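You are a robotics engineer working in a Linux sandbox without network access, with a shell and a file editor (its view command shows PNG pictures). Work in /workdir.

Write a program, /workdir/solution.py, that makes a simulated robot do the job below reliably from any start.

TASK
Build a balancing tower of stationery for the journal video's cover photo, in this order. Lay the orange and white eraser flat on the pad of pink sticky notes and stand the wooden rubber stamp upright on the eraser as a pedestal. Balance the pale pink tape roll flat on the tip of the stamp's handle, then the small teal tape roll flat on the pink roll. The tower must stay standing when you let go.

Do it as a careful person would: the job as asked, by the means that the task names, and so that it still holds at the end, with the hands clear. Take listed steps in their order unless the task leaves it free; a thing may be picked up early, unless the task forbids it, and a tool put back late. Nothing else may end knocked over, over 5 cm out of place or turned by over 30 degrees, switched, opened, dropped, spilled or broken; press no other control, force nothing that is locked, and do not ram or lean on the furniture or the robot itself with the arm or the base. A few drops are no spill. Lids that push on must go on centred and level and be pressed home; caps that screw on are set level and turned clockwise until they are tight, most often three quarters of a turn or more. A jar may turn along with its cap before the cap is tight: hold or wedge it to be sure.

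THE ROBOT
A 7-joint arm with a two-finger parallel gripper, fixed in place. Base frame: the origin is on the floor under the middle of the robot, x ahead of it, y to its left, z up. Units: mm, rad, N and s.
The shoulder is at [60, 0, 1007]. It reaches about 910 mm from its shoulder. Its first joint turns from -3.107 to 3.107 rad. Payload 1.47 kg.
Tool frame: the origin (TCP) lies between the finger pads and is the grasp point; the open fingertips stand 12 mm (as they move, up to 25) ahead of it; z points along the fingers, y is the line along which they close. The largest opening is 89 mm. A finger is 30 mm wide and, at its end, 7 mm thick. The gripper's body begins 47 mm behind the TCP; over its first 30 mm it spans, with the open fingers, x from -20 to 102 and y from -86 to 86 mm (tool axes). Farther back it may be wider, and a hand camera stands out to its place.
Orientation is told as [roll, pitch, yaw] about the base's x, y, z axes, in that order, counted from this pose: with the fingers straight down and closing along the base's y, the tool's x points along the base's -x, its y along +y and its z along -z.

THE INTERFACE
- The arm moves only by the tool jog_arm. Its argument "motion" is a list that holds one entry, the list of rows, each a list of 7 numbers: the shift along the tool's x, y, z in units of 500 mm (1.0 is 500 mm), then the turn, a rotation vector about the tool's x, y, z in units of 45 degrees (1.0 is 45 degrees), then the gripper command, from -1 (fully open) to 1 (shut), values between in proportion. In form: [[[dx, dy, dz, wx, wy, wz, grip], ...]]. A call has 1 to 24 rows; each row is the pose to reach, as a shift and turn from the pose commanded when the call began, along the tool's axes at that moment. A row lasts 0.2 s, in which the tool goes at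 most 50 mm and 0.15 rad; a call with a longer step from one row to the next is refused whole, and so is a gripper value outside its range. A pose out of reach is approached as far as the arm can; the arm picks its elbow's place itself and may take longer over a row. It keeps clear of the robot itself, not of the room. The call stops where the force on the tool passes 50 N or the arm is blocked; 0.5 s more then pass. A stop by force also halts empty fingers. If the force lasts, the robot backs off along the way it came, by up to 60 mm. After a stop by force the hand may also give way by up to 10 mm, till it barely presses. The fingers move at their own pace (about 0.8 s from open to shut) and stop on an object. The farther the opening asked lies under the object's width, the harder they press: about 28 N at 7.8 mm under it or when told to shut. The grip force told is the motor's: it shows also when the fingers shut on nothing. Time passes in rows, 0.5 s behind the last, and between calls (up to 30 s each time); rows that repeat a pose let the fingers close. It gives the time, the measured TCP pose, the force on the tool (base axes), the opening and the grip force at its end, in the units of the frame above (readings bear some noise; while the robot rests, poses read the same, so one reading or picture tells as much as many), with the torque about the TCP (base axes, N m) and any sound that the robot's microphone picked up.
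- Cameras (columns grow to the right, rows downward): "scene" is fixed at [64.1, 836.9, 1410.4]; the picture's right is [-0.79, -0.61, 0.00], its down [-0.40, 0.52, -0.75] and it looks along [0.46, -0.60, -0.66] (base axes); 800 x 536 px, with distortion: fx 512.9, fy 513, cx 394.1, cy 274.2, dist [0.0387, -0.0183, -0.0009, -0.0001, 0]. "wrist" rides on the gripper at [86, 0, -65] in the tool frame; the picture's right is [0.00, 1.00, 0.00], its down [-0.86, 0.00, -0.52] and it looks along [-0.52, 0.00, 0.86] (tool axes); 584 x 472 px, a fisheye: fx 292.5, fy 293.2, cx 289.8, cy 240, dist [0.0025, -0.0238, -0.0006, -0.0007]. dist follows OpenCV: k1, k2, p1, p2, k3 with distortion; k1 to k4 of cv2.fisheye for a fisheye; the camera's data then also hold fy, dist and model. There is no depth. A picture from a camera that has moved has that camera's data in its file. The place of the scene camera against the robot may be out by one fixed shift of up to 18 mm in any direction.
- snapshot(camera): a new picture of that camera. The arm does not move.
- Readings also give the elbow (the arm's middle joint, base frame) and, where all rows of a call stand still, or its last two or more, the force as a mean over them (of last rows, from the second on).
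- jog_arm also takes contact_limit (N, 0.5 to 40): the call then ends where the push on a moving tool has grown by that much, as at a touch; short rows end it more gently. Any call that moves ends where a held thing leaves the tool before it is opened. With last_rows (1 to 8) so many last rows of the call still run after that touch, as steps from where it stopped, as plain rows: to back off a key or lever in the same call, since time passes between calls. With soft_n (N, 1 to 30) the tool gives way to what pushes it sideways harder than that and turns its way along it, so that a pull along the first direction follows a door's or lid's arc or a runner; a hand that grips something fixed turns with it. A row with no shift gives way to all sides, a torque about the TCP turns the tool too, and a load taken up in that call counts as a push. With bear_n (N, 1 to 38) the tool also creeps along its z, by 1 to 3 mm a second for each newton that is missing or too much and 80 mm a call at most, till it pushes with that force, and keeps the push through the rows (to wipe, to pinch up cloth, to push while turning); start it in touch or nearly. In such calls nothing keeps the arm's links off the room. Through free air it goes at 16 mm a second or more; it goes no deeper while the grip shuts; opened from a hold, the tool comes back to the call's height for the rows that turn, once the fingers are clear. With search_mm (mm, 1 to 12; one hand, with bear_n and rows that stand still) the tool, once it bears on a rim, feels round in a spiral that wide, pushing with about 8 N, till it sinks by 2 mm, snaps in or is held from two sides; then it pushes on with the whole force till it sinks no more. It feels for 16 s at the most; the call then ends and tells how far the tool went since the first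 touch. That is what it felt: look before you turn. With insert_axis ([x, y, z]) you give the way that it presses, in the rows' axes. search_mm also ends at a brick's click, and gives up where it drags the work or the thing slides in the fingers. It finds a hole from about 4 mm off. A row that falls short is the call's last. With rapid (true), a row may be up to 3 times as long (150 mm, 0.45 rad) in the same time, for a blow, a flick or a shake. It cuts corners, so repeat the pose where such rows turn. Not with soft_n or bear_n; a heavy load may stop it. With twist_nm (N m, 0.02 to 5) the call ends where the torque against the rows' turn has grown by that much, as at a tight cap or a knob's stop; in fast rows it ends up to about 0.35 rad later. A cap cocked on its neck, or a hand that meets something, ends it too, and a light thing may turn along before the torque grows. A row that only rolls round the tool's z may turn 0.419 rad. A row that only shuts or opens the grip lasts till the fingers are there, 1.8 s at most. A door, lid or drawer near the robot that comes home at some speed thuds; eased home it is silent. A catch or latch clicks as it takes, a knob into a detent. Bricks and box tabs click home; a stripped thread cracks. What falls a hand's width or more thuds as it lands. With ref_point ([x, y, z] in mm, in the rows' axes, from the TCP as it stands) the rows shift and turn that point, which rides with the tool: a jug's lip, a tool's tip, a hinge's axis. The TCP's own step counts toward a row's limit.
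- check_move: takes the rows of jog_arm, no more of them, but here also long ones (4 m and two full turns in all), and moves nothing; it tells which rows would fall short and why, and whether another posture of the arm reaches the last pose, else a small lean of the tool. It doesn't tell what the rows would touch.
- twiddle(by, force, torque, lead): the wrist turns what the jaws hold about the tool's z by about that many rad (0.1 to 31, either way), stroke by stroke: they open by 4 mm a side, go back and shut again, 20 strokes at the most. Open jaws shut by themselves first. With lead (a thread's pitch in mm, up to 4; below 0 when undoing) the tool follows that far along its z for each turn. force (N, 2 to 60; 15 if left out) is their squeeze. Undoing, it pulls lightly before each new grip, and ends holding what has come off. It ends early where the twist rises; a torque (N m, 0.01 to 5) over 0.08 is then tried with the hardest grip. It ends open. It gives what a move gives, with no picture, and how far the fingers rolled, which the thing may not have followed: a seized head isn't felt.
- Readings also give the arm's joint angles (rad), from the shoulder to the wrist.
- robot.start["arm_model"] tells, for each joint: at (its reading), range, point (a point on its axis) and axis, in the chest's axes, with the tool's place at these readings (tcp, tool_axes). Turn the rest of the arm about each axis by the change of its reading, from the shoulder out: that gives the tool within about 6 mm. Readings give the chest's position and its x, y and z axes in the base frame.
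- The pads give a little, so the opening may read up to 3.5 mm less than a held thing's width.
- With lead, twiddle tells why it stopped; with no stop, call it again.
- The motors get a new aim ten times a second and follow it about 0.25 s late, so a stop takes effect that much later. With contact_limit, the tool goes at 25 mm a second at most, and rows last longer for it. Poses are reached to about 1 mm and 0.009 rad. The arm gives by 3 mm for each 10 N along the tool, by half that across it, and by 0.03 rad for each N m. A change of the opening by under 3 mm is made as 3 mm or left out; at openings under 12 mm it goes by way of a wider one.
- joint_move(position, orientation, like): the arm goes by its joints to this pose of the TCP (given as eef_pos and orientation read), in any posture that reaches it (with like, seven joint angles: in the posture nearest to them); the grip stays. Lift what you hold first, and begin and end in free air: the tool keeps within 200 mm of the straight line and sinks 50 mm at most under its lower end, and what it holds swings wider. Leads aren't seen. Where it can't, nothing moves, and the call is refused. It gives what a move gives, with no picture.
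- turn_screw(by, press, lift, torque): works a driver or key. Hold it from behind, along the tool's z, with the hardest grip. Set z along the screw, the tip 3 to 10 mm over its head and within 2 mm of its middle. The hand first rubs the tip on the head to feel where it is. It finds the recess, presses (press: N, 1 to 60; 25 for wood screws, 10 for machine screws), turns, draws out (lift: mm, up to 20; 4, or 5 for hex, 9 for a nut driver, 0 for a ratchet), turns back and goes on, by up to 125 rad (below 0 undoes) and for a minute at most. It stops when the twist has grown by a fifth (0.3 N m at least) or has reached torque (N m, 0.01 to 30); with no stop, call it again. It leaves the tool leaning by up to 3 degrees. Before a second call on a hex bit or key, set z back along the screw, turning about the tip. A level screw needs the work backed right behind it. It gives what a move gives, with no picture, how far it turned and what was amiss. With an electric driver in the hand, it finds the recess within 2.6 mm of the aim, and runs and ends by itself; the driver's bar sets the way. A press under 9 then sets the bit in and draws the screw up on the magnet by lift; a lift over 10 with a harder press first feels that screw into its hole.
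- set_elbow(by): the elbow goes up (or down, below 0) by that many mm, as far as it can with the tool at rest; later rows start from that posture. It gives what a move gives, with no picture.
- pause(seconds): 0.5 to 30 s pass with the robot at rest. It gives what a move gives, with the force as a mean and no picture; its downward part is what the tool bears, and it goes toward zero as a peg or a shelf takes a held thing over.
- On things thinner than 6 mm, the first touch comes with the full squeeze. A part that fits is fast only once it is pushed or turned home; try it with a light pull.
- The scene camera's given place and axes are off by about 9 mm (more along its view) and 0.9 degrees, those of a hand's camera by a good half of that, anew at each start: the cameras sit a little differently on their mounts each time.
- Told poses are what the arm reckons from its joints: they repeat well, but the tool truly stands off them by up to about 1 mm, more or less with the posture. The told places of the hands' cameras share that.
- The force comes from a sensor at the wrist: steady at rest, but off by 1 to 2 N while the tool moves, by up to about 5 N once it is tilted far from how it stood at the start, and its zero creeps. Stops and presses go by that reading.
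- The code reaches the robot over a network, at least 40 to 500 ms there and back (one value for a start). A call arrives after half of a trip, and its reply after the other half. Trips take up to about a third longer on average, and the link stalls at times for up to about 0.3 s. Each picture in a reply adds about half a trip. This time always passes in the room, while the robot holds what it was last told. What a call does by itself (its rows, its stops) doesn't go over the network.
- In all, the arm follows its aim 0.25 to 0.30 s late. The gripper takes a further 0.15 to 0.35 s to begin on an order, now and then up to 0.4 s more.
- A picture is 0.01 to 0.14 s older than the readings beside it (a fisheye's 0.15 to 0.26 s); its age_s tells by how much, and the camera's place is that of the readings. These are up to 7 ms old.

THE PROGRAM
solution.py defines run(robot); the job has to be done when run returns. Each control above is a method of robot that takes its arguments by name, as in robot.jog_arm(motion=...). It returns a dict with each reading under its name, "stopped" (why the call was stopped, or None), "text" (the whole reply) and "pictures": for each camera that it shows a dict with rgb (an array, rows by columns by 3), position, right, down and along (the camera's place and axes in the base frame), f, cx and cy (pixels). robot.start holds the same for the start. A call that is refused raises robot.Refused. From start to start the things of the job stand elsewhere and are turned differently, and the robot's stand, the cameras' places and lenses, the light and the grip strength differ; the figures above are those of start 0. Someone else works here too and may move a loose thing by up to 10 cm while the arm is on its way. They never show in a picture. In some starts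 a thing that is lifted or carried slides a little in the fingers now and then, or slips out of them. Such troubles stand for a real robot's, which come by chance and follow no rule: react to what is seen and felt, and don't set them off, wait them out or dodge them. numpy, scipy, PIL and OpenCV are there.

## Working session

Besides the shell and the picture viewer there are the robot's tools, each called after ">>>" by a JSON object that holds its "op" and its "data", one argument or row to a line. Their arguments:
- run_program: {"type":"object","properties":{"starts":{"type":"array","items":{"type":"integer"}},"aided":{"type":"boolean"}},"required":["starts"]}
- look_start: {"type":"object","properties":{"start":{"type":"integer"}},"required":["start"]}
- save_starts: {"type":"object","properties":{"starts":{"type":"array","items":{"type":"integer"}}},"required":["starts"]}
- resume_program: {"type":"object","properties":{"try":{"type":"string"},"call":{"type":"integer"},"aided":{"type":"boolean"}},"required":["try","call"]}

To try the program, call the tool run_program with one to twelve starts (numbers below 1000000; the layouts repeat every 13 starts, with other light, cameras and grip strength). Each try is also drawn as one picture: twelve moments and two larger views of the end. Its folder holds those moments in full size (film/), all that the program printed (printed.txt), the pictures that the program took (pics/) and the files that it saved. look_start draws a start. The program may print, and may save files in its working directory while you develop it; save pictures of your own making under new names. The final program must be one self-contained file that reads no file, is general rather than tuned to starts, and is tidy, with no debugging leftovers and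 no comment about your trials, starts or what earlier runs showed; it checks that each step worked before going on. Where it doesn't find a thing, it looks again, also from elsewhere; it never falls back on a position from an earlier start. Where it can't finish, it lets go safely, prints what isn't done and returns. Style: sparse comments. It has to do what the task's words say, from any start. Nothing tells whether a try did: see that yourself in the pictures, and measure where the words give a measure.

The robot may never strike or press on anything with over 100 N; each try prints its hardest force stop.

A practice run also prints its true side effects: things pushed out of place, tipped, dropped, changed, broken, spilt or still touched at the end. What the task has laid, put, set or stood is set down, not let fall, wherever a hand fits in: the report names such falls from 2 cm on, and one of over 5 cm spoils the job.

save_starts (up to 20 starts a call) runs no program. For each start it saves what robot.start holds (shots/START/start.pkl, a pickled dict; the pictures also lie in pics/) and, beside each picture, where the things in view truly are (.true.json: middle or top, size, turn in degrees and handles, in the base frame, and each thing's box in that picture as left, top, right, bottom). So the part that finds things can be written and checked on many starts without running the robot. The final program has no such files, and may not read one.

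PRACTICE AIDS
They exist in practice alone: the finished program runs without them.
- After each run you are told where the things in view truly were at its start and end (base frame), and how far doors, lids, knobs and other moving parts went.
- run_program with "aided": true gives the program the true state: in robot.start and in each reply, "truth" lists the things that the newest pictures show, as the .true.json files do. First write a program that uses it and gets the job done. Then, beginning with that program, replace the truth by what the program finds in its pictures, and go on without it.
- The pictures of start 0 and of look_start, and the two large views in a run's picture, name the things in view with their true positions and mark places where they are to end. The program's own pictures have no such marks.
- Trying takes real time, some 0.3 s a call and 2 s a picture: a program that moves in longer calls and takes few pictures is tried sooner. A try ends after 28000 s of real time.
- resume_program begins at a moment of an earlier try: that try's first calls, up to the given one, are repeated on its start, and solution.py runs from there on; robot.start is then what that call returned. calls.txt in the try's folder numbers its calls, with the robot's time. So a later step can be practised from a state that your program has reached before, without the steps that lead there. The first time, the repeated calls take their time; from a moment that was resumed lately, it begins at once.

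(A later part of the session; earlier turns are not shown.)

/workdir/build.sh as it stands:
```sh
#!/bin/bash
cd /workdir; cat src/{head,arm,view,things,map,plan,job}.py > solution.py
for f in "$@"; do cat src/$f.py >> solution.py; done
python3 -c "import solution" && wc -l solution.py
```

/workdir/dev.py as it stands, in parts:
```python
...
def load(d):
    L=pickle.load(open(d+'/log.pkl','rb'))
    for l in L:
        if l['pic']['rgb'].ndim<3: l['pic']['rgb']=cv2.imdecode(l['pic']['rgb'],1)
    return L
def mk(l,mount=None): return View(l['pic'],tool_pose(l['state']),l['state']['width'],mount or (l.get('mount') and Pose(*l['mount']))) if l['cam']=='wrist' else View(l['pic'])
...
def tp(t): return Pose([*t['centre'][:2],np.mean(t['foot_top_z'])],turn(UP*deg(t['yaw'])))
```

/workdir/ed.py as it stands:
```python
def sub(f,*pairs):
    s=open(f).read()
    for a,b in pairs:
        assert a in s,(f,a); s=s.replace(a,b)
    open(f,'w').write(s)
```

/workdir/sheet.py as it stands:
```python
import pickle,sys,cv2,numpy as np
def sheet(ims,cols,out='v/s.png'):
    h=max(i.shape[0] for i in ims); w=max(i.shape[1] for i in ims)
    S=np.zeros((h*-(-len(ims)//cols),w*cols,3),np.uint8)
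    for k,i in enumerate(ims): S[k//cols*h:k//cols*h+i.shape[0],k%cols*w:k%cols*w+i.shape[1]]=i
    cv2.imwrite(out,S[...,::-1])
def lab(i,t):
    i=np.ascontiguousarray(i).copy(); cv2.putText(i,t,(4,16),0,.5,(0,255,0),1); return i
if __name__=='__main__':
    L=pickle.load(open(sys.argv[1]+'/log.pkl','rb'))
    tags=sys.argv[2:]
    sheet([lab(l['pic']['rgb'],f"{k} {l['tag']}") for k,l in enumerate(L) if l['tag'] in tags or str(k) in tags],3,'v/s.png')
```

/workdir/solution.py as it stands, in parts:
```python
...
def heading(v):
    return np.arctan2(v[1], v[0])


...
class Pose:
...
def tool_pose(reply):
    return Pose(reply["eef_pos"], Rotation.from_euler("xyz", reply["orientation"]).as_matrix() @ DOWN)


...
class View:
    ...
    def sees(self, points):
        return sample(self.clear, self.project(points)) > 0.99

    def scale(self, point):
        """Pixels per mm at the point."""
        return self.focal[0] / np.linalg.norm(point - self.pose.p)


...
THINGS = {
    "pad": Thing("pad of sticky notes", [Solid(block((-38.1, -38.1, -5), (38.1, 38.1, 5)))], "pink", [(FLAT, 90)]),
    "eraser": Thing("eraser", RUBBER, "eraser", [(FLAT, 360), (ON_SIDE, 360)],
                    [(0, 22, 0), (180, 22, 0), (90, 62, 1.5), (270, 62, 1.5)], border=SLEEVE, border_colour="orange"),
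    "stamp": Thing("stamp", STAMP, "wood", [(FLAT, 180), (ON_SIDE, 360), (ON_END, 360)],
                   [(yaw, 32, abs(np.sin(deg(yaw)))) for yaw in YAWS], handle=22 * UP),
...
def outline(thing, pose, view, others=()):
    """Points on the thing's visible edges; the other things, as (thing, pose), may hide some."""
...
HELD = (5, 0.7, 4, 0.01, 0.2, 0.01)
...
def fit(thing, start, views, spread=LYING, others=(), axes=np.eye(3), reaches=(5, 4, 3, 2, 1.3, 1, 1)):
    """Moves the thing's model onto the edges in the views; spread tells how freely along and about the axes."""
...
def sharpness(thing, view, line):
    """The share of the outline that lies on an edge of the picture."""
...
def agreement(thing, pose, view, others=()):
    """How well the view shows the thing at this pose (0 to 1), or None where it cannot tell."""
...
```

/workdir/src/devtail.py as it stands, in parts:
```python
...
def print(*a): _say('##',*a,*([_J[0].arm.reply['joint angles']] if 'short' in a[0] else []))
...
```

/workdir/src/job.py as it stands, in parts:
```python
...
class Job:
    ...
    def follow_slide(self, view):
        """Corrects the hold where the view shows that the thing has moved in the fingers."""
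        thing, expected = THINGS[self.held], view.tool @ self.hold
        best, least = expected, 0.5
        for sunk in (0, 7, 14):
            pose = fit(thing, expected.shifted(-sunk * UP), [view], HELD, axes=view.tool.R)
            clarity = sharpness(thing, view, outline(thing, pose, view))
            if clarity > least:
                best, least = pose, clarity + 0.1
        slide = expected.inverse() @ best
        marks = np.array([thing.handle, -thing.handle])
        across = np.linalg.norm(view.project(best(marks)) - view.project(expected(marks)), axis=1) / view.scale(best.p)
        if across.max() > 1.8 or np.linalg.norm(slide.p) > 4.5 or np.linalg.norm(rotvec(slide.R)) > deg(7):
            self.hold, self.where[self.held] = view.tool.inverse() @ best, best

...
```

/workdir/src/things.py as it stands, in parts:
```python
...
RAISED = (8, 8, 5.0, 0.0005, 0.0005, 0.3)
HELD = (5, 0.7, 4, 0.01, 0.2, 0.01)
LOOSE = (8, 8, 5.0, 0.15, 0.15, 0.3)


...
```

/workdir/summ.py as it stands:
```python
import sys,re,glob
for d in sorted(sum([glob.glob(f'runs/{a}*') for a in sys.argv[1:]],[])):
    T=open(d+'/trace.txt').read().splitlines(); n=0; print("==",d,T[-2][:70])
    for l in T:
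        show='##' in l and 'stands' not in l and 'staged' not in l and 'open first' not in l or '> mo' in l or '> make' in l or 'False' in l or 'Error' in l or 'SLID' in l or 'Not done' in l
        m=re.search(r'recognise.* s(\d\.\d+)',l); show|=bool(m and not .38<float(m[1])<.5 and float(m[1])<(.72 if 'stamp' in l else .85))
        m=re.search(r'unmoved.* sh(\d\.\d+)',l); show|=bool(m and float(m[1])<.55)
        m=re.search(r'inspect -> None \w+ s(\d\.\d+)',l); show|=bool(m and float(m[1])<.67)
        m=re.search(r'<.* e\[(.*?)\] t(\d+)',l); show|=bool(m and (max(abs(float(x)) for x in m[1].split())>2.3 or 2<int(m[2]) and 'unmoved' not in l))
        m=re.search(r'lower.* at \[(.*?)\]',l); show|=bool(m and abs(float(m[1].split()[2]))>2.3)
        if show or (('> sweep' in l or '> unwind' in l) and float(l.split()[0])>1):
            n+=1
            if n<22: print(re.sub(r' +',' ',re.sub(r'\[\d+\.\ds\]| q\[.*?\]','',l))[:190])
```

>>> {"op": "run_program", "data": {
  "starts": [53,54,55,56,57,58,59,60,61,62,63,64],
  "aided": true
}}

```text
start 53: the program ran to its end; ended at 254 s after 128 calls; force stops 0; side effects: none; picture: runs/019_start53/film.png
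truly, at the start (base frame, mm): eraser middle [602.0, 240.0, 756.0], turned -77.0 degrees; sticky notes middle [403.0, 398.0, 755.0], turned -65.0 degrees; rubber stamp middle [649.0, 94.0, 789.0], turned -61.0 degrees; washi tape roll middle [759.0, 135.0, 757.0], turned -177.0 degrees; washi tape roll middle [318.0, 477.0, 757.0], turned -128.0 degrees
truly, at the end (base frame, mm): eraser middle [403.0, 398.0, 766.0], turned -65.0 degrees; sticky notes middle [403.0, 398.0, 755.0], turned -65.0 degrees; rubber stamp middle [403.0, 398.0, 811.0], turned -65.0 degrees; washi tape roll middle [403.0, 398.0, 850.0], turned -137.0 degrees; washi tape roll middle [403.0, 398.0, 865.0], turned -145.0 degrees; washi tape roll middle [532.0, 487.0, 757.0], turned -45.0 degrees; purple pen cap middle [681.0, 523.0, 755.0], turned 77.0 degrees; purple-ink brush pen middle [591.0, 651.0, 761.0], turned 44.0 degrees; striped planet sticker middle [418.0, 742.0, 766.0], turned -45.0 degrees; black fineliner cap middle [699.0, 671.0, 879.0], turned 109.0 degrees; pencil middle [749.0, 467.0, 754.0], turned 33.0 degrees; october page middle [548.0, 732.0, 757.0], turned to -0.0 degrees (shut 0.0, open 178.0); blank page middle [548.0, 732.0, 756.0], turned to -0.0 degrees (shut 0.0, open 178.0); bullet journal middle [548.0, 732.0, 753.0], turned -45.0 degrees; magenta gel pen middle [681.0, 687.0, 827.0], turned 112.0 degrees
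truly, parts that move: october page turns from 0 (shut) to 178 (open) degrees: -0 at the start, -0 to -0 on the way, -0 at the end; blank page turns from 0 (shut) to 178 (open) degrees: -0 at the start, -0 to -0 on the way, -0 at the end; thermal printer design dial turns from -45 (shut) to 45 (open) degrees: -0 at the start, -0 to -0 on the way, -0 at the end; print key slides from 0 (shut) to 2 (open) mm: -0 at the start, -0 to -0 on the way, -0 at the end; thermal printer power switch slides from 0 (shut) to 10 (open) mm: 0 at the start, 0 to 0 on the way, 0 at the end; tracker page turns from 0 (shut) to 124 (open) degrees: -0.3 at the start, -0.3 to -0.3 on the way, -0.3 at the end; tracker page fold turns from 0 (shut) to 60 (open) degrees: 0 at the start, 0 to 0 on the way, 0 at the end; tracker page fold turns from 0 (shut) to 60 (open) degrees: -0.6 at the start, -0.6 to -0.6 on the way, -0.6 at the end

start 54: the program ran to its end; ended at 313 s after 144 calls; force stops 0; side effects: none; picture: runs/019_start54/film.png
truly, at the start (base frame, mm): eraser middle [611.0, 287.0, 756.0], turned -78.0 degrees; sticky notes middle [441.0, 506.0, 755.0], turned 61.0 degrees; rubber stamp middle [476.0, 339.0, 789.0], turned -54.0 degrees; washi tape roll middle [544.0, 241.0, 757.0], turned -56.0 degrees; washi tape roll middle [263.0, 451.0, 757.0], turned 163.0 degrees
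truly, at the end (base frame, mm): eraser middle [442.0, 507.0, 766.0], turned -118.0 degrees; sticky notes middle [441.0, 506.0, 755.0], turned 61.0 degrees; rubber stamp middle [443.0, 507.0, 811.0], turned -116.0 degrees; washi tape roll middle [443.0, 507.0, 850.0], turned -33.0 degrees; washi tape roll middle [444.0, 506.0, 865.0], turned 150.0 degrees; magenta gel pen cap middle [604.0, 680.0, 885.0], turned 112.0 degrees; black fineliner cap middle [629.0, 671.0, 879.0], turned 109.0 degrees; pink highlighter cap middle [594.0, 714.0, 866.0], turned 122.0 degrees; purple-ink brush pen middle [521.0, 651.0, 761.0], turned 44.0 degrees; washi tape roll middle [325.0, 622.0, 757.0], turned -45.0 degrees; blue fineliner cap middle [653.0, 680.0, 879.0], turned 127.0 degrees; purple pen cap middle [610.0, 523.0, 755.0], turned 77.0 degrees; magenta gel pen middle [611.0, 687.0, 827.0], turned 112.0 degrees; grey fineliner cap middle [606.0, 744.0, 879.0], turned -145.0 degrees; black fineliner middle [629.0, 680.0, 824.0], turned 109.0 degrees; pink highlighter middle [603.0, 713.0, 818.0], turned 122.0 degrees
truly, parts that move: thermal printer design dial turns from -45 (shut) to 45 (open) degrees: -0 at the start, -0 to -0 on the way, -0 at the end; thermal printer power switch slides from 0 (shut) to 10 (open) mm: 0 at the start, 0 to 0 on the way, 0 at the end; print key slides from 0 (shut) to 2 (open) mm: -0 at the start, -0 to -0 on the way, -0 at the end; thermal printer lid turns from 0 (shut) to 105 (open) degrees: -0 at the start, -0 to -0 on the way, -0 at the end; october page turns from 0 (shut) to 178 (open) degrees: -0 at the start, -0 to -0 on the way, -0 at the end; blank page turns from 0 (shut) to 178 (open) degrees: -0 at the start, -0 to -0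 on the way, -0 at the end; tracker page turns from 0 (shut) to 124 (open) degrees: -0.3 at the start, -0.3 to -0.3 on the way, -0.3 at the end; tracker page fold turns from 0 (shut) to 60 (open) degrees: 0 at the start, 0 to 0 on the way, 0 at the end

start 55: the program ran to its end; ended at 352 s after 163 calls; force stops 0; side effects: none; picture: runs/019_start55/film.png
truly, at the start (base frame, mm): eraser middle [537.0, 420.0, 756.0], turned 1.0 degrees; sticky notes middle [421.0, 489.0, 755.0], turned -154.0 degrees; rubber stamp middle [592.0, 458.0, 789.0], turned -52.0 degrees; washi tape roll middle [769.0, 182.0, 757.0], turned 172.0 degrees; washi tape roll middle [529.0, 509.0, 757.0], turned 67.0 degrees
truly, at the end (base frame, mm): eraser middle [420.0, 489.0, 766.0], turned -63.0 degrees; sticky notes middle [421.0, 489.0, 755.0], turned -154.0 degrees; rubber stamp middle [420.0, 489.0, 811.0], turned -63.0 degrees; washi tape roll middle [420.0, 489.0, 850.0], turned -148.0 degrees; washi tape roll middle [420.0, 489.0, 865.0], turned 62.0 degrees; washi tape roll middle [389.0, 629.0, 757.0], turned -45.0 degrees; striped planet sticker middle [454.0, 707.0, 766.0], turned -45.0 degrees; purple-ink brush pen middle [627.0, 616.0, 761.0], turned 44.0 degrees; magenta gel pen cap middle [710.0, 645.0, 885.0], turned 112.0 degrees; october page middle [584.0, 696.0, 757.0], turned to -0.0 degrees (shut 0.0, open 178.0); blank page middle [584.0, 696.0, 756.0], turned to -0.0 degrees (shut 0.0, open 178.0); pink highlighter cap middle [700.0, 679.0, 866.0], turned 122.0 degrees; bullet journal middle [583.0, 697.0, 753.0], turned -45.0 degrees; black fineliner cap middle [735.0, 635.0, 879.0], turned 109.0 degrees; tracker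 page middle [530.0, 750.0, 761.0], turned to -0.3 degrees (shut 0.0, open 124.0); tracker page fold middle [522.0, 758.0, 764.0], turned to 0.0 degrees (shut 0.0, open 60.0)
truly, parts that move: october page turns from 0 (shut) to 178 (open) degrees: -0 at the start, -0 to -0 on the way, -0 at the end; blank page turns from 0 (shut) to 178 (open) degrees: -0 at the start, -0 to -0 on the way, -0 at the end; thermal printer design dial turns from -45 (shut) to 45 (open) degrees: -0 at the start, -0 to -0 on the way, -0 at the end; tracker page turns from 0 (shut) to 124 (open) degrees: -0.3 at the start, -0.3 to -0.3 on the way, -0.3 at the end; tracker page fold turns from 0 (shut) to 60 (open) degrees: 0 at the start, 0 to 0 on the way, 0 at the end; tracker page fold turns from 0 (shut) to 60 (open) degrees: -0.6 at the start, -0.6 to -0.6 on the way, -0.6 at the end; tracker page fold turns from 0 (shut) to 60 (open) degrees: 0 at the start, 0 to 0 on the way, 0 at the end; journal cover turns from 179 (shut) to 0 (open) degrees: -0 at the start, -0 to -0 on the way, -0 at the end

start 56: the program ran to its end; ended at 306 s after 128 calls; force stops 0; side effects: none; picture: runs/019_start56/film.png
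truly, at the start (base frame, mm): eraser middle [589.0, 147.0, 756.0], turned 151.0 degrees; sticky notes middle [279.0, 480.0, 755.0], turned -167.0 degrees; rubber stamp middle [623.0, 267.0, 789.0], turned 100.0 degrees; washi tape roll middle [531.0, 469.0, 757.0], turned 38.0 degrees; washi tape roll middle [438.0, 409.0, 757.0], turned 117.0 degrees; washi tape roll middle [387.0, 632.0, 757.0], turned -45.0 degrees
truly, at the end (base frame, mm): eraser middle [280.0, 480.0, 766.0], turned -167.0 degrees; sticky notes middle [279.0, 480.0, 755.0], turned -167.0 degrees; rubber stamp middle [278.0, 479.0, 811.0], turned -171.0 degrees; washi tape roll middle [278.0, 479.0, 850.0], turned 60.0 degrees; washi tape roll middle [278.0, 479.0, 865.0], turned 137.0 degrees; washi tape roll middle [387.0, 632.0, 757.0], turned -45.0 degrees; striped planet sticker middle [454.0, 707.0, 766.0], turned -45.0 degrees; coral sunburst sticker middle [434.0, 724.0, 766.0], turned -45.0 degrees; slim teal star sticker middle [457.0, 730.0, 766.0], turned -45.0 degrees; gold tassel middle [323.0, 812.0, 751.0], turned -25.0 degrees; tracker page fold middle [522.0, 758.0, 764.0], turned to 0.0 degrees (shut 0.0, open 60.0); tracker page fold middle [505.0, 776.0, 766.0], turned to -0.6 degrees (shut 0.0, open 60.0); cherry sticker middle [339.0, 843.0, 758.0], turned -49.0 degrees; tracker page middle [530.0, 750.0, 761.0], turned to -0.3 degrees (shut 0.0, open 124.0); sticker pack end flap middle [332.0, 849.0, 759.0], turned to -0.0 degrees (shut 0.0, open 178.0)
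truly, parts that move: october page turns from 0 (shut) to 178 (open) degrees: -0 at the start, -0 to -0 on the way, -0 at the end; blank page turns from 0 (shut) to 178 (open) degrees: -0 at the start, -0 to -0 on the way, -0 at the end; tracker page turns from 0 (shut) to 124 (open) degrees: -0.3 at the start, -0.3 to -0.3 on the way, -0.3 at the end; thermal printer design dial turns from -45 (shut) to 45 (open) degrees: -0 at the start, -0 to -0 on the way, -0 at the end; tracker page fold turns from 0 (shut) to 60 (open) degrees: 0 at the start, 0 to 0 on the way, 0 at the end; sticker pack end flap turns from 0 (shut) to 178 (open) degrees: -0 at the start, -0 to -0 on the way, -0 at the end; sticker sheet fold turns from 0 (shut) to 70 (open) degrees: 0.9 at the start, 0.9 to 0.9 on the way, 0.9 at the end; sticker book cover turns from 0 (shut) to 175 (open) degrees: -0 at the start, -0 to -0 on the way, -0 at the end

start 57: the program ran to its end; ended at 253 s after 146 calls; force stops 0; side effects: none; picture: runs/019_start57/film.png
truly, at the start (base frame, mm): eraser middle [537.0, 306.0, 756.0], turned -49.0 degrees; sticky notes middle [582.0, 444.0, 755.0], turned 131.0 degrees; rubber stamp middle [437.0, 467.0, 789.0], turned -125.0 degrees; washi tape roll middle [575.0, 240.0, 757.0], turned 7.0 degrees; washi tape roll middle [350.0, 472.0, 757.0], turned -117.0 degrees; washi tape roll middle [445.0, 574.0, 757.0], turned -45.0 degrees
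truly, at the end (base frame, mm): eraser middle [582.0, 443.0, 766.0], turned 41.0 degrees; sticky notes middle [582.0, 444.0, 755.0], turned 131.0 degrees; rubber stamp middle [582.0, 443.0, 811.0], turned -139.0 degrees; washi tape roll middle [582.0, 443.0, 850.0], turned 17.0 degrees; washi tape roll middle [582.0, 443.0, 865.0], turned -118.0 degrees; magenta gel pen cap middle [675.0, 680.0, 885.0], turned 112.0 degrees; purple pen cap middle [681.0, 523.0, 755.0], turned 77.0 degrees; black fineliner cap middle [699.0, 671.0, 879.0], turned 109.0 degrees; blue fineliner cap middle [724.0, 680.0, 879.0], turned 127.0 degrees; pencil middle [749.0, 467.0, 754.0], turned 33.0 degrees; washi tape roll middle [445.0, 574.0, 757.0], turned -45.0 degrees; pink highlighter cap middle [665.0, 714.0, 866.0], turned 122.0 degrees; purple-ink brush pen middle [591.0, 651.0, 761.0], turned 44.0 degrees; magenta gel pen middle [681.0, 687.0, 827.0], turned 112.0 degrees; black fineliner middle [700.0, 680.0, 824.0], turned 109.0 degrees; blue fineliner middle [719.0, 687.0, 824.0], turned 127.0 degrees
truly, parts that move: october page turns from 0 (shut) to 178 (open) degrees: -0 at the start, -0 to -0 on the way, -0 at the end; tracker page turns from 0 (shut) to 124 (open) degrees: -0.3 at the start, -0.3 to -0.3 on the way, -0.3 at the end; thermal printer design dial turns from -45 (shut) to 45 (open) degrees: -0 at the start, -0 to -0 on the way, -0 at the end; print key slides from 0 (shut) to 2 (open) mm: -0 at the start, -0 to -0 on the way, -0 at the end; thermal printer power switch slides from 0 (shut) to 10 (open) mm: 0 at the start, 0 to 0 on the way, 0 at the end; blank page turns from 0 (shut) to 178 (open) degrees: -0 at the start, -0 to -0 on the way, -0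 at the end; tracker page fold turns from 0 (shut) to 60 (open) degrees: 0 at the start, 0 to 0 on the way, 0 at the end; tracker page fold turns from 0 (shut) to 60 (open) degrees: -0.6 at the start, -0.6 to -0.6 on the way, -0.6 at the end

start 58: the program ran to its end; ended at 240 s after 130 calls; force stops 0; side effects: none; picture: runs/019_start58/film.png
truly, at the start (base frame, mm): eraser middle [576.0, 36.0, 756.0], turned 8.0 degrees; sticky notes middle [428.0, 337.0, 755.0], turned 129.0 degrees; rubber stamp middle [356.0, 264.0, 789.0], turned 22.0 degrees; washi tape roll middle [638.0, 101.0, 757.0], turned -102.0 degrees; washi tape roll middle [239.0, 552.0, 757.0], turned 87.0 degrees; striped planet sticker middle [489.0, 460.0, 766.0], turned -45.0 degrees; washi tape roll middle [372.0, 434.0, 757.0], turned -45.0 degrees; coral sunburst sticker middle [470.0, 477.0, 766.0], turned -45.0 degrees; slim teal star sticker middle [493.0, 483.0, 766.0], turned -45.0 degrees; purple-ink brush pen middle [662.0, 368.0, 761.0], turned 44.0 degrees; magenta gel pen cap middle [746.0, 397.0, 885.0], turned 112.0 degrees; october page middle [619.0, 449.0, 757.0], turned to -0.0 degrees (shut 0.0, open 178.0); bullet journal middle [619.0, 449.0, 753.0], turned -45.0 degrees; pink highlighter cap middle [735.0, 431.0, 866.0], turned 122.0 degrees; tracker page middle [566.0, 503.0, 761.0], turned to -0.3 degrees (shut 0.0, open 124.0); tracker page fold middle [558.0, 511.0, 764.0], turned to 0.0 degrees (shut 0.0, open 60.0)
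truly, at the end (base frame, mm): eraser middle [428.0, 337.0, 766.0], turned 39.0 degrees; sticky notes middle [428.0, 337.0, 755.0], turned 129.0 degrees; rubber stamp middle [429.0, 337.0, 811.0], turned 39.0 degrees; washi tape roll middle [429.0, 337.0, 850.0], turned -73.0 degrees; washi tape roll middle [429.0, 337.0, 865.0], turned 61.0 degrees; washi tape roll middle [372.0, 434.0, 757.0], turned -45.0 degrees; striped planet sticker middle [489.0, 460.0, 766.0], turned -45.0 degrees; coral sunburst sticker middle [470.0, 477.0, 766.0], turned -45.0 degrees; slim teal star sticker middle [493.0, 483.0, 766.0], turned -45.0 degrees; tracker page fold middle [558.0, 511.0, 764.0], turned to 0.0 degrees (shut 0.0, open 60.0); tracker page middle [566.0, 503.0, 761.0], turned to -0.3 degrees (shut 0.0, open 124.0); tracker page fold middle [540.0, 528.0, 766.0], turned to -0.6 degrees (shut 0.0, open 60.0); october page middle [619.0, 449.0, 757.0], turned to -0.0 degrees (shut 0.0, open 178.0); bullet journal middle [619.0, 449.0, 753.0], turned -45.0 degrees; tracker page fold middle [512.0, 557.0, 763.0], turned to 0.8 degrees (shut 0.0, open 60.0); magenta gel pen cap middle [746.0, 397.0, 885.0], turned 112.0 degrees
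truly, parts that move: october page turns from 0 (shut) to 178 (open) degrees: -0 at the start, -0 to -0 on the way, -0 at the end; tracker page turns from 0 (shut) to 124 (open) degrees: -0.3 at the start, -0.3 to -0.3 on the way, -0.3 at the end; tracker page fold turns from 0 (shut) to 60 (open) degrees: 0 at the start, 0 to 0 on the way, 0 at the end; thermal printer design dial turns from -45 (shut) to 45 (open) degrees: -0 at the start, -0 to -0 on the way, -0 at the end; tracker page fold turns from 0 (shut) to 60 (open) degrees: -0.6 at the start, -0.6 to -0.6 on the way, -0.6 at the end; tracker page fold turns from 0 (shut) to 60 (open) degrees: 0.8 at the start, 0.8 to 0.8 on the way, 0.8 at the end; tracker page fold turns from 0 (shut) to 60 (open) degrees: 0 at the start, 0 to 0 on the way, 0 at the end; journal cover turns from 179 (shut) to 0 (open) degrees: -0 at the start, -0 to -0 on the way, -0 at the end

start 59: the program ran to its end; ended at 337 s after 169 calls; force stops 0; side effects: none; picture: runs/019_start59/film.png
truly, at the start (base frame, mm): eraser middle [527.0, 14.0, 756.0], turned -149.0 degrees; sticky notes middle [441.0, 316.0, 755.0], turned 62.0 degrees; rubber stamp middle [622.0, 52.0, 789.0], turned -113.0 degrees; washi tape roll middle [705.0, 52.0, 757.0], turned -127.0 degrees; washi tape roll middle [98.0, 405.0, 757.0], turned 51.0 degrees; washi tape roll middle [340.0, 395.0, 757.0], turned -45.0 degrees; magenta gel pen cap middle [534.0, 539.0, 885.0], turned 112.0 degrees; black fineliner cap middle [558.0, 529.0, 879.0], turned 109.0 degrees; pink highlighter cap middle [523.0, 573.0, 866.0], turned 122.0 degrees; blue fineliner cap middle [583.0, 538.0, 879.0], turned 127.0 degrees; purple-ink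 brush pen middle [450.0, 509.0, 761.0], turned 44.0 degrees; grey fineliner cap middle [535.0, 602.0, 879.0], turned -145.0 degrees; magenta gel pen middle [540.0, 546.0, 827.0], turned 112.0 degrees; purple pen cap middle [539.0, 381.0, 755.0], turned 77.0 degrees; black fineliner middle [558.0, 538.0, 824.0], turned 109.0 degrees; lilac highlighter cap middle [593.0, 572.0, 866.0], turned 123.0 degrees
truly, at the end (base frame, mm): eraser middle [441.0, 317.0, 766.0], turned -28.0 degrees; sticky notes middle [441.0, 316.0, 755.0], turned 62.0 degrees; rubber stamp middle [440.0, 316.0, 811.0], turned -28.0 degrees; washi tape roll middle [440.0, 316.0, 850.0], turned -85.0 degrees; washi tape roll middle [440.0, 316.0, 865.0], turned 4.0 degrees; magenta gel pen cap middle [534.0, 539.0, 885.0], turned 112.0 degrees; black fineliner cap middle [558.0, 529.0, 879.0], turned 109.0 degrees; purple pen cap middle [539.0, 381.0, 755.0], turned 77.0 degrees; washi tape roll middle [340.0, 395.0, 757.0], turned -45.0 degrees; blue fineliner cap middle [583.0, 538.0, 879.0], turned 127.0 degrees; pencil middle [608.0, 326.0, 754.0], turned 33.0 degrees; pink highlighter cap middle [523.0, 573.0, 866.0], turned 122.0 degrees; purple-ink brush pen middle [450.0, 509.0, 761.0], turned 44.0 degrees; magenta gel pen middle [540.0, 546.0, 827.0], turned 112.0 degrees; black fineliner middle [558.0, 538.0, 824.0], turned 109.0 degrees; grey fineliner cap middle [535.0, 602.0, 879.0], turned -145.0 degrees
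truly, parts that move: thermal printer design dial turns from -45 (shut) to 45 (open) degrees: -0 at the start, -0 to -0 on the way, -0 at the end; print key slides from 0 (shut) to 2 (open) mm: -0 at the start, -0 to -0 on the way, -0 at the end; thermal printer power switch slides from 0 (shut) to 10 (open) mm: 0 at the start, 0 to 0 on the way, 0 at the end; thermal printer lid turns from 0 (shut) to 105 (open) degrees: -0 at the start, -0 to -0 on the way, -0 at the end; tracker page fold turns from 0 (shut) to 60 (open) degrees: 0 at the start, 0 to 0 on the way, 0 at the end; tracker page turns from 0 (shut) to 124 (open) degrees: -0.3 at the start, -0.3 to -0.3 on the way, -0.3 at the end; tracker page fold turns from 0 (shut) to 60 (open) degrees: -0.6 at the start, -0.6 to -0.6 on the way, -0.6 at the end; october page turns from 0 (shut) to 178 (open) degrees: -0 at the start, -0 to -0 on the way, -0 at the end

start 60: the program ran to its end; ended at 250 s after 129 calls; force stops 0; side effects: none; picture: runs/019_start60/film.png
truly, at the start (base frame, mm): eraser middle [404.0, 419.0, 756.0], turned -43.0 degrees; sticky notes middle [194.0, 569.0, 755.0], turned 47.0 degrees; rubber stamp middle [613.0, 381.0, 789.0], turned 84.0 degrees; washi tape roll middle [517.0, 274.0, 757.0], turned 1.0 degrees; washi tape roll middle [95.0, 684.0, 757.0], turned 111.0 degrees; washi tape roll middle [296.0, 722.0, 757.0], turned -45.0 degrees
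truly, at the end (base frame, mm): eraser middle [194.0, 570.0, 766.0], turned -43.0 degrees; sticky notes middle [194.0, 569.0, 755.0], turned 47.0 degrees; rubber stamp middle [194.0, 570.0, 811.0], turned 137.0 degrees; washi tape roll middle [194.0, 570.0, 850.0], turned 50.0 degrees; washi tape roll middle [194.0, 570.0, 865.0], turned 101.0 degrees; washi tape roll middle [296.0, 722.0, 757.0], turned -45.0 degrees; coral sunburst sticker middle [399.0, 760.0, 766.0], turned -45.0 degrees; striped planet sticker middle [418.0, 742.0, 766.0], turned -45.0 degrees; gold tassel middle [288.0, 847.0, 751.0], turned -25.0 degrees; cherry sticker middle [304.0, 878.0, 758.0], turned -49.0 degrees; sticker pack end flap middle [296.0, 884.0, 759.0], turned to -0.0 degrees (shut 0.0, open 178.0); sticker sheet fold middle [301.0, 888.0, 758.0], turned to 0.9 degrees (shut 0.0, open 70.0); macaron sticker middle [341.0, 878.0, 759.0], turned -46.0 degrees; cheesecake sticker middle [310.0, 901.0, 759.0], turned -49.0 degrees; sticker book cover middle [335.0, 894.0, 757.0], turned to -0.0 degrees (shut 0.0, open 175.0); sticker book middle [335.0, 894.0, 753.0], turned -49.0 degrees
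truly, parts that move: october page turns from 0 (shut) to 178 (open) degrees: -0 at the start, -0 to -0 on the way, -0 at the end; tracker page turns from 0 (shut) to 124 (open) degrees: -0.3 at the start, -0.3 to -0.3 on the way, -0.3 at the end; blank page turns from 0 (shut) to 178 (open) degrees: -0 at the start, -0 to -0 on the way, -0 at the end; thermal printer design dial turns from -45 (shut) to 45 (open) degrees: -0 at the start, -0 to -0 on the way, -0 at the end; print key slides from 0 (shut) to 2 (open) mm: -0 at the start, -0 to -0 on the way, -0 at the end; thermal printer power switch slides from 0 (shut) to 10 (open) mm: 0 at the start, 0 to 0 on the way, 0 at the end; tracker page fold turns from 0 (shut) to 60 (open) degrees: 0 at the start, -0.6 to 0 on the way, -0.6 at the end; tracker page fold turns from 0 (shut) to 60 (open) degrees: 0 at the start, 0 to 0 on the way, 0 at the end

start 61: the program ran to its end; ended at 250 s after 136 calls; force stops 0; side effects: none; picture: runs/019_start61/film.png
truly, at the start (base frame, mm): eraser middle [370.0, 388.0, 756.0], turned 78.0 degrees; sticky notes middle [317.0, 605.0, 755.0], turned 53.0 degrees; rubber stamp middle [426.0, 460.0, 789.0], turned -118.0 degrees; washi tape roll middle [614.0, 415.0, 757.0], turned -64.0 degrees; washi tape roll middle [404.0, 646.0, 757.0], turned 29.0 degrees
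truly, at the end (base frame, mm): eraser middle [317.0, 606.0, 766.0], turned -127.0 degrees; sticky notes middle [317.0, 605.0, 755.0], turned 53.0 degrees; rubber stamp middle [317.0, 606.0, 811.0], turned -127.0 degrees; washi tape roll middle [317.0, 606.0, 850.0], turned -27.0 degrees; washi tape roll middle [316.0, 606.0, 865.0], turned -16.0 degrees; washi tape roll middle [256.0, 762.0, 757.0], turned -45.0 degrees; striped planet sticker middle [383.0, 778.0, 766.0], turned -45.0 degrees; coral sunburst sticker middle [364.0, 795.0, 766.0], turned -45.0 degrees; slim teal star sticker middle [387.0, 801.0, 766.0], turned -45.0 degrees; tracker page fold middle [451.0, 829.0, 764.0], turned to 0.0 degrees (shut 0.0, open 60.0); october page middle [513.0, 767.0, 757.0], turned to -0.0 degrees (shut 0.0, open 178.0); purple-ink brush pen middle [556.0, 686.0, 761.0], turned 44.0 degrees; blank page middle [513.0, 767.0, 756.0], turned to -0.0 degrees (shut 0.0, open 178.0); tracker page middle [460.0, 821.0, 761.0], turned to -0.3 degrees (shut 0.0, open 124.0); bullet journal middle [512.0, 767.0, 753.0], turned -45.0 degrees; magenta gel pen cap middle [640.0, 716.0, 885.0], turned 112.0 degrees
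truly, parts that move: october page turns from 0 (shut) to 178 (open) degrees: -0 at the start, -0 to -0 on the way, -0 at the end; blank page turns from 0 (shut) to 178 (open) degrees: -0 at the start, -0 to -0 on the way, -0 at the end; thermal printer design dial turns from -45 (shut) to 45 (open) degrees: -0 at the start, -0 to -0 on the way, -0 at the end; print key slides from 0 (shut) to 2 (open) mm: -0 at the start, -0 to -0 on the way, -0 at the end; thermal printer power switch slides from 0 (shut) to 10 (open) mm: 0 at the start, 0 to 0 on the way, 0 at the end; tracker page fold turns from 0 (shut) to 60 (open) degrees: 0 at the start, 0 to 0 on the way, 0 at the end; tracker page fold turns from 0 (shut) to 60 (open) degrees: -0.6 at the start, -0.6 to -0.6 on the way, -0.6 at the end; tracker page turns from 0 (shut) to 124 (open) degrees: -0.3 at the start, -0.3 to -0.3 on the way, -0.3 at the end

start 62: the program ran to its end; ended at 280 s after 146 calls; force stops 0; side effects: none; picture: runs/019_start62/film.png
truly, at the start (base frame, mm): eraser middle [546.0, 277.0, 756.0], turned 22.0 degrees; sticky notes middle [319.0, 453.0, 755.0], turned -55.0 degrees; rubber stamp middle [670.0, 285.0, 789.0], turned 162.0 degrees; washi tape roll middle [787.0, 90.0, 757.0], turned 98.0 degrees; washi tape roll middle [284.0, 591.0, 757.0], turned -159.0 degrees; washi tape roll middle [478.0, 540.0, 757.0], turned -45.0 degrees
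truly, at the end (base frame, mm): eraser middle [318.0, 453.0, 766.0], turned 35.0 degrees; sticky notes middle [319.0, 453.0, 755.0], turned -55.0 degrees; rubber stamp middle [320.0, 453.0, 811.0], turned -145.0 degrees; washi tape roll middle [320.0, 453.0, 850.0], turned 84.0 degrees; washi tape roll middle [320.0, 453.0, 865.0], turned -162.0 degrees; washi tape roll middle [478.0, 540.0, 757.0], turned -45.0 degrees; striped planet sticker middle [418.0, 742.0, 766.0], turned -45.0 degrees; coral sunburst sticker middle [399.0, 760.0, 766.0], turned -45.0 degrees; slim teal star sticker middle [422.0, 765.0, 766.0], turned -45.0 degrees; purple-ink brush pen middle [591.0, 651.0, 761.0], turned 44.0 degrees; magenta gel pen cap middle [675.0, 680.0, 885.0], turned 112.0 degrees; october page middle [548.0, 732.0, 757.0], turned to -0.0 degrees (shut 0.0, open 178.0); blank page middle [548.0, 732.0, 756.0], turned to -0.0 degrees (shut 0.0, open 178.0); bullet journal middle [548.0, 732.0, 753.0], turned -45.0 degrees; purple pen cap middle [681.0, 523.0, 755.0], turned 77.0 degrees
truly, parts that move: october page turns from 0 (shut) to 178 (open) degrees: -0 at the start, -0 to -0 on the way, -0 at the end; blank page turns from 0 (shut) to 178 (open) degrees: -0 at the start, -0 to -0 on the way, -0 at the end; thermal printer design dial turns from -45 (shut) to 45 (open) degrees: -0 at the start, -0 to -0 on the way, -0 at the end; print key slides from 0 (shut) to 2 (open) mm: -0 at the start, -0 to -0 on the way, -0 at the end; thermal printer power switch slides from 0 (shut) to 10 (open) mm: 0 at the start, 0 to 0 on the way, 0 at the end; sticker pack end flap turns from 0 (shut) to 178 (open) degrees: -0 at the start, -0 to -0 on the way, -0 at the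 end; tracker page fold turns from 0 (shut) to 60 (open) degrees: 0 at the start, 0 to 0 on the way, 0 at the end; tracker page fold turns from 0 (shut) to 60 (open) degrees: -0.6 at the start, -0.6 to -0.6 on the way, -0.6 at the end

start 63: the program ran to its end; ended at 279 s after 150 calls; force stops 0; side effects: none; picture: runs/019_start63/film.png
truly, at the start (base frame, mm): eraser middle [365.0, 238.0, 756.0], turned 124.0 degrees; sticky notes middle [346.0, 439.0, 755.0], turned -52.0 degrees; rubber stamp middle [520.0, 92.0, 789.0], turned 34.0 degrees; washi tape roll middle [645.0, 178.0, 757.0], turned 130.0 degrees; washi tape roll middle [143.0, 648.0, 757.0], turned -140.0 degrees; pencil middle [749.0, 255.0, 754.0], turned 33.0 degrees
truly, at the end (base frame, mm): eraser middle [346.0, 440.0, 766.0], turned 128.0 degrees; sticky notes middle [346.0, 439.0, 755.0], turned -52.0 degrees; rubber stamp middle [345.0, 440.0, 811.0], turned 128.0 degrees; washi tape roll middle [346.0, 441.0, 850.0], turned 168.0 degrees; washi tape roll middle [346.0, 441.0, 865.0], turned -166.0 degrees; washi tape roll middle [297.0, 509.0, 757.0], turned -45.0 degrees; striped planet sticker middle [419.0, 530.0, 766.0], turned -45.0 degrees; coral sunburst sticker middle [399.0, 547.0, 766.0], turned -45.0 degrees; slim teal star sticker middle [422.0, 553.0, 766.0], turned -45.0 degrees; tracker page fold middle [487.0, 582.0, 764.0], turned to 0.0 degrees (shut 0.0, open 60.0); tracker page fold middle [469.0, 599.0, 766.0], turned to -0.6 degrees (shut 0.0, open 60.0); tracker page middle [495.0, 573.0, 761.0], turned to -0.3 degrees (shut 0.0, open 124.0); tracker page fold middle [441.0, 627.0, 763.0], turned to 0.8 degrees (shut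 0.0, open 60.0); gold tassel middle [288.0, 635.0, 751.0], turned -25.0 degrees; journal cover middle [447.0, 621.0, 753.0], turned to -0.0 degrees (shut 179.0, open 0.0); october page middle [548.0, 519.0, 757.0], turned to -0.0 degrees (shut 0.0, open 178.0)
truly, parts that move: october page turns from 0 (shut) to 178 (open) degrees: -0 at the start, -0 to -0 on the way, -0 at the end; thermal printer design dial turns from -45 (shut) to 45 (open) degrees: -0 at the start, -0 to -0 on the way, -0 at the end; print key slides from 0 (shut) to 2 (open) mm: -0 at the start, -0 to -0 on the way, -0 at the end; thermal printer power switch slides from 0 (shut) to 10 (open) mm: 0 at the start, 0 to 0 on the way, 0 at the end; blank page turns from 0 (shut) to 178 (open) degrees: -0 at the start, -0 to -0 on the way, -0 at the end; tracker page fold turns from 0 (shut) to 60 (open) degrees: -0.6 at the start, -0.6 to -0.6 on the way, -0.6 at the end; tracker page fold turns from 0 (shut) to 60 (open) degrees: 0 at the start, 0 to 0 on the way, 0 at the end; tracker page turns from 0 (shut) to 124 (open) degrees: -0.3 at the start, -0.3 to -0.3 on the way, -0.3 at the end

start 64: the program ran to its end; ended at 291 s after 146 calls; force stops 0; side effects: none; picture: runs/019_start64/film.png
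truly, at the start (base frame, mm): eraser middle [596.0, 244.0, 756.0], turned -177.0 degrees; sticky notes middle [312.0, 612.0, 755.0], turned 6.0 degrees; rubber stamp middle [452.0, 246.0, 789.0], turned -68.0 degrees; washi tape roll middle [511.0, 183.0, 757.0], turned 69.0 degrees; washi tape roll middle [474.0, 489.0, 757.0], turned -61.0 degrees; washi tape roll middle [361.0, 531.0, 757.0], turned -45.0 degrees
truly, at the end (base frame, mm): eraser middle [311.0, 613.0, 766.0], turned -84.0 degrees; sticky notes middle [312.0, 612.0, 755.0], turned 6.0 degrees; rubber stamp middle [312.0, 612.0, 811.0], turned -85.0 degrees; washi tape roll middle [312.0, 613.0, 850.0], turned 123.0 degrees; washi tape roll middle [313.0, 613.0, 865.0], turned -42.0 degrees; washi tape roll middle [361.0, 531.0, 757.0], turned -45.0 degrees; striped planet sticker middle [383.0, 707.0, 766.0], turned -45.0 degrees; coral sunburst sticker middle [364.0, 724.0, 766.0], turned -45.0 degrees; slim teal star sticker middle [387.0, 730.0, 766.0], turned -45.0 degrees; tracker page fold middle [451.0, 758.0, 764.0], turned to 0.0 degrees (shut 0.0, open 60.0); tracker page fold middle [434.0, 776.0, 766.0], turned to -0.6 degrees (shut 0.0, open 60.0); tracker page middle [460.0, 750.0, 761.0], turned to -0.3 degrees (shut 0.0, open 124.0); tracker page fold middle [406.0, 804.0, 763.0], turned to 0.8 degrees (shut 0.0, open 60.0); gold tassel middle [253.0, 812.0, 751.0], turned -25.0 degrees; journal cover middle [411.0, 798.0, 753.0], turned to -0.0 degrees (shut 179.0, open 0.0); october page middle [513.0, 696.0, 757.0], turned to -0.0 degrees (shut 0.0, open 178.0)
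truly, parts that move: october page turns from 0 (shut) to 178 (open) degrees: -0 at the start, -0 to -0 on the way, -0 at the end; thermal printer design dial turns from -45 (shut) to 45 (open) degrees: -0 at the start, -0 to -0 on the way, -0 at the end; print key slides from 0 (shut) to 2 (open) mm: -0 at the start, -0 to -0 on the way, -0 at the end; thermal printer power switch slides from 0 (shut) to 10 (open) mm: 0 at the start, 0 to 0 on the way, 0 at the end; blank page turns from 0 (shut) to 178 (open) degrees: -0 at the start, -0 to -0 on the way, -0 at the end; tracker page turns from 0 (shut) to 124 (open) degrees: -0.3 at the start, -0.3 to -0.3 on the way, -0.3 at the end; tracker page fold turns from 0 (shut) to 60 (open) degrees: 0 at the start, 0 to 0 on the way, 0 at the end; tracker page fold turns from 0 (shut) to 60 (open) degrees: -0.6 at the start, -0.6 to -0.6 on the way, -0.6 at the end
```

```bash
cd /workdir && ./build.sh; python3 summ.py 019 | cut -c1-150
```

```text
1406 solution.py
== runs/019_start53  250.7 ## The tower stands.
== runs/019_start54  308.7 ## The tower stands.
 83.5 ## Beginning the step anew: the held thing slipped out of the fingers.
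== runs/019_start55  347.9 ## The tower stands.
 199.7 ## Beginning the step anew: the held thing slipped out of the fingers.
 281.7 unmoved teal v41 -> False d[ 4.3 -5.2 0. ] n78 sh0.25 ag0.13 <washi e[ 71.6 -62.5 0.4] t0> 
 281.7 ## Beginning the step anew: the teal roll is no longer where it was.
== runs/019_start56  301.7 ## The tower stands.
 161.8 follow_slide v22 -> None hold [ 3.9 -2.5 27.8] y180 t176.7 now [-0.1 -0.1 0.2] SLID sh0.69 w31.2 <rubber e[2.5 1.4 3.6] t5> 
 169.1 lower [275.1 476.8 839.2] y13 t176.7 -> True at [-0.1 -0.2 5.3] F[0.3, 0.1, 0.8] 
 170.6 follow_slide v23 -> None hold [ 3. -2.7 30.2] y-180 t175.6 now [-0.1 0.3 0.1] SLID sh0.65 w31.2 <rubber e[2.1 0.7 0.9] t6> 
== runs/019_start57  249.5 ## The tower stands.
 71.3 follow_slide v14 -> None hold [ 1.9 0. 20.4] y-0 t180.0 now [-0.2 0.1 0.5] SLID sh1.00 w22.0 <eraser e[-0.2 -0.3 -0.3] t0> 
 79.5 follow_slide v15 -> None hold [ 1.9 0. 20.4] y-0 t180.0 now [-0.2 0.1 0.6] SLID sh1.00 w22.0 <eraser e[-0.9 0. 0. ] t0> 
 195.3 unmoved teal v37 -> False d[ 0.7 2.7 -0. ] n79 sh0.11 ag0.00 <washi e[-38.7 66.3 0.1] t0> 
 195.3 ## Beginning the step anew: the teal roll is no longer where it was.
== runs/019_start58  237.1 ## The tower stands.
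 73.9 follow_slide v14 -> None hold [-0.2 0.3 24.4] y0 t179.5 now [-0.1 0.1 0.1] SLID sh0.95 w22.0 <eraser e[0.4 0.5 0.1] t0> 
 82.2 follow_slide v15 -> None hold [-0.2 0.3 24.4] y0 t179.5 now [ 0.1 -0. 0. ] SLID sh1.00 w22.0 <eraser e[ 0.3 -0.1 0.3] t1> 
== runs/019_start59  332.9 ## The tower stands.
 160.9 > sweep 750.5736091265436 560 1.3
 160.9 > unwind 750.5736091265436 160
 271.8 unmoved teal v46 -> False d[ 0.1 2.1 -0. ] n79 sh0.08 ag0.00 <washi e[-56.4 -51.6 0.6] t0> 
 271.8 ## Beginning the step anew: the teal roll is no longer where it was.
== runs/019_start60  246.4 ## The tower stands.
== runs/019_start61  247.3 ## The tower stands.
 52.4 recognise eraser [370.3 388.4 756.3] -> [369.8 388.1 756.3] y78 t0.0 s0.68 <eraser e[-0.2 0.1 0.3] t0> 
== runs/019_start62  276.7 ## The tower stands.
 70.3 ## Beginning the step anew: the held thing slipped out of the fingers.
== runs/019_start63  275.8 ## The tower stands.
 62.9 unmoved eraser v12 -> False d[0.9 0.1 0. ] n70 sh0.05 ag0.00 <eraser e[22.1 47.7 0.7] t0> 
 62.9 ## Beginning the step anew: the eraser is no longer where it was.
 192.8 recognise pink [644.2 177.7 758.1] -> [644.5 177.5 758.1] y-0 t0.0 s0.79 <washi e[-0.5 -0.5 0.6] t0> 
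== runs/019_start64  286.9 ## The tower stands.
 176.2 unmoved pink v28 -> False d[-1.4 1.6 -0. ] n79 sh0.09 ag0.00 <washi e[-62.9 38.3 0. ] t0> 
 176.2 ## Beginning the step anew: the pink roll is no longer where it was.
```

```bash
cd /workdir; cp solution.py good_v2.py; cat > t.py <<'E'
from dev import *
import re
S={'HELD':HELD,'knob':(5,2,4,.1,.2,.15),'knob2':(4,1.5,2.5,.1,.15,.1)}
E={k:[] for k in S}
for d in sorted(glob.glob('runs/019*')+glob.glob('runs/007*')):
    L=load(d)
    for i,l in enumerate(L):
        if l['held']=='stamp' and l['tag']=='stack' and L[i-1]['tag']=='pick':
            v=mk(l); t=[x for x in l['truth'] if x['name'].startswith('rubber')][0]; p0=Pose(*l['where']['stamp']); th=THINGS['stamp']
            for k,s in S.items():
                p=fit(th,p0,[v],s,axes=v.tool.R); e=p.p-tp(t).p; dy=(np.degrees(heading(p.R[:,0]))-t['yaw']+90)%180-90
                E[k].append([*np.abs(e),abs(dy),abs(np.degrees(p.tilt)-t['tilt'])])
                if t['tilt']>1: print(d[-7:],k,'slide',(tp(t).p-p0.p)@v.tool.R,'e',e.round(1),'dyaw',round(dy,1),'tilt',round(np.degrees(p.tilt),1),t['tilt'],'sh',round(sharpness(th,v,outline(th,p,v)),2))
for k in S: print(k,np.mean(E[k],0),np.max(E[k],0))
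print('slides of all things')
for d in sorted(glob.glob('runs/0*')):
    if not os.path.exists(d+'/trace.txt'): continue
    L=load(d)
    for i,l in enumerate(L):
        if l['held'] and l['tag']=='stack' and L[i-1]['tag']=='pick':
            p0=Pose(*l['where'][l['held']]); t=min(l['truth'],key=lambda x:np.linalg.norm(np.array(x['centre'])-p0.p)); e=(tp(t).p-p0.p)@tool_pose(l['state']).R
            if np.abs(e).max()>2 or t['tilt']>2: print(d[5:],l['held'],e.round(1),t['tilt'])
L=load('runs/019_start59'); m=Pose(*L[-1]['mount'])
for l in L[2:10]:
    v=mk(l,m); p=Pose([705,52,758]); print(v.tool.p.round(),v.sees(p.p),round(v.scale(p.p),2),agreement(THINGS['pink'],fit(THINGS['pink'],p,[v]),v))
E
python3 t.py; grep survey runs/019_start59/trace.txt
```

```text
start56 HELD slide [ 0.33 -1.64  5.26] e [2.5 1.4 3.6] dyaw 2.6 tilt 3.5 5 sh 0.64
start56 knob slide [ 0.33 -1.64  5.26] e [-0.7 -0.3  0.2] dyaw -0.2 tilt 5.8 5 sh 0.93
start56 knob2 slide [ 0.33 -1.64  5.26] e [-0.6 -0.2  0.3] dyaw -0.2 tilt 5.8 5 sh 0.93
HELD [0.61 0.5  0.59 0.71 0.64] [2.5  1.4  3.58 2.59 1.6 ]
knob [0.51 0.42 0.41 0.31 0.62] [1.51 0.82 1.03 0.72 1.47]
knob2 [0.49 0.41 0.37 0.31 0.59] [1.48 0.8  0.89 0.76 1.42]
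slides of all things
  33.9 survey -> None z750.6 pad[441.1 315.6] eraser[527.4  15.3] stamp[620.9  52.8] teal[ 98.4 405.7] [20.6s]Traceback (most recent call last):
  File "/workdir/t.py", line 20, in <module>
    if l['held'] and l['tag']=='stack' and L[i-1]['tag']=='pick':
       ~^^^^^^^^
KeyError: 'held'
```

```bash
cd /workdir && python3 - <<'E'
from ed import sub
sub('src/things.py',("HELD = (5, 0.7, 4, 0.01, 0.2, 0.01)\n","HELD = (5, 0.7, 4, 0.01, 0.2, 0.01)\nDANGLING = (5, 2, 4, 0.1, 0.2, 0.15)\n"))
sub('src/job.py',("""        best, least = expected, 0.5
""","""        best, least, spread = expected, 0.5, DANGLING if thing.handle.any() else HELD
"""),("[view], HELD, axes","[view], spread, axes"))
sub('t.py',("for d in sorted(glob.glob('runs/019*')+glob.glob('runs/007*')):","for d in []:"),("for k in S: print(k,np.mean(E[k],0),np.max(E[k],0))",""),("if l['held'] and","if l.get('held') and"))
E
python3 t.py
```

```text
slides of all things
008_start36 eraser [-0.2  0.4  0.7] 180
009_start38 eraser [-0.3 -0.8  2.5] 0
010_start38 pink [ 0.1 -0.8 -0.9] 180
015_start44 eraser [-1.3 -0.4  5.4] 12
015_start45 teal [0.5 0.1 0.6] 180
018_start44 eraser [-0.4 -0.4  2.5] 0
019_start53 eraser [0.5 0.3 3.2] 0
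019_start56 stamp [ 0.3 -1.6  5.3] 5
019_start58 eraser [-0.6  0.5  3.1] 0
[435. 416. 987.] True 0.52 0.0
[435. 416. 986.] True 0.47 0.0
[564. 245. 987.] False 0.66 0.4441893994808197
[390. 453. 987.] False 0.45 None
[435. 416. 986.] True 0.51 0.0
[435. 416. 987.] False 0.62 None
[477. 374. 987.] True 0.6 0.9070066809654236
[252. 526. 986.] False 0.41 None
```

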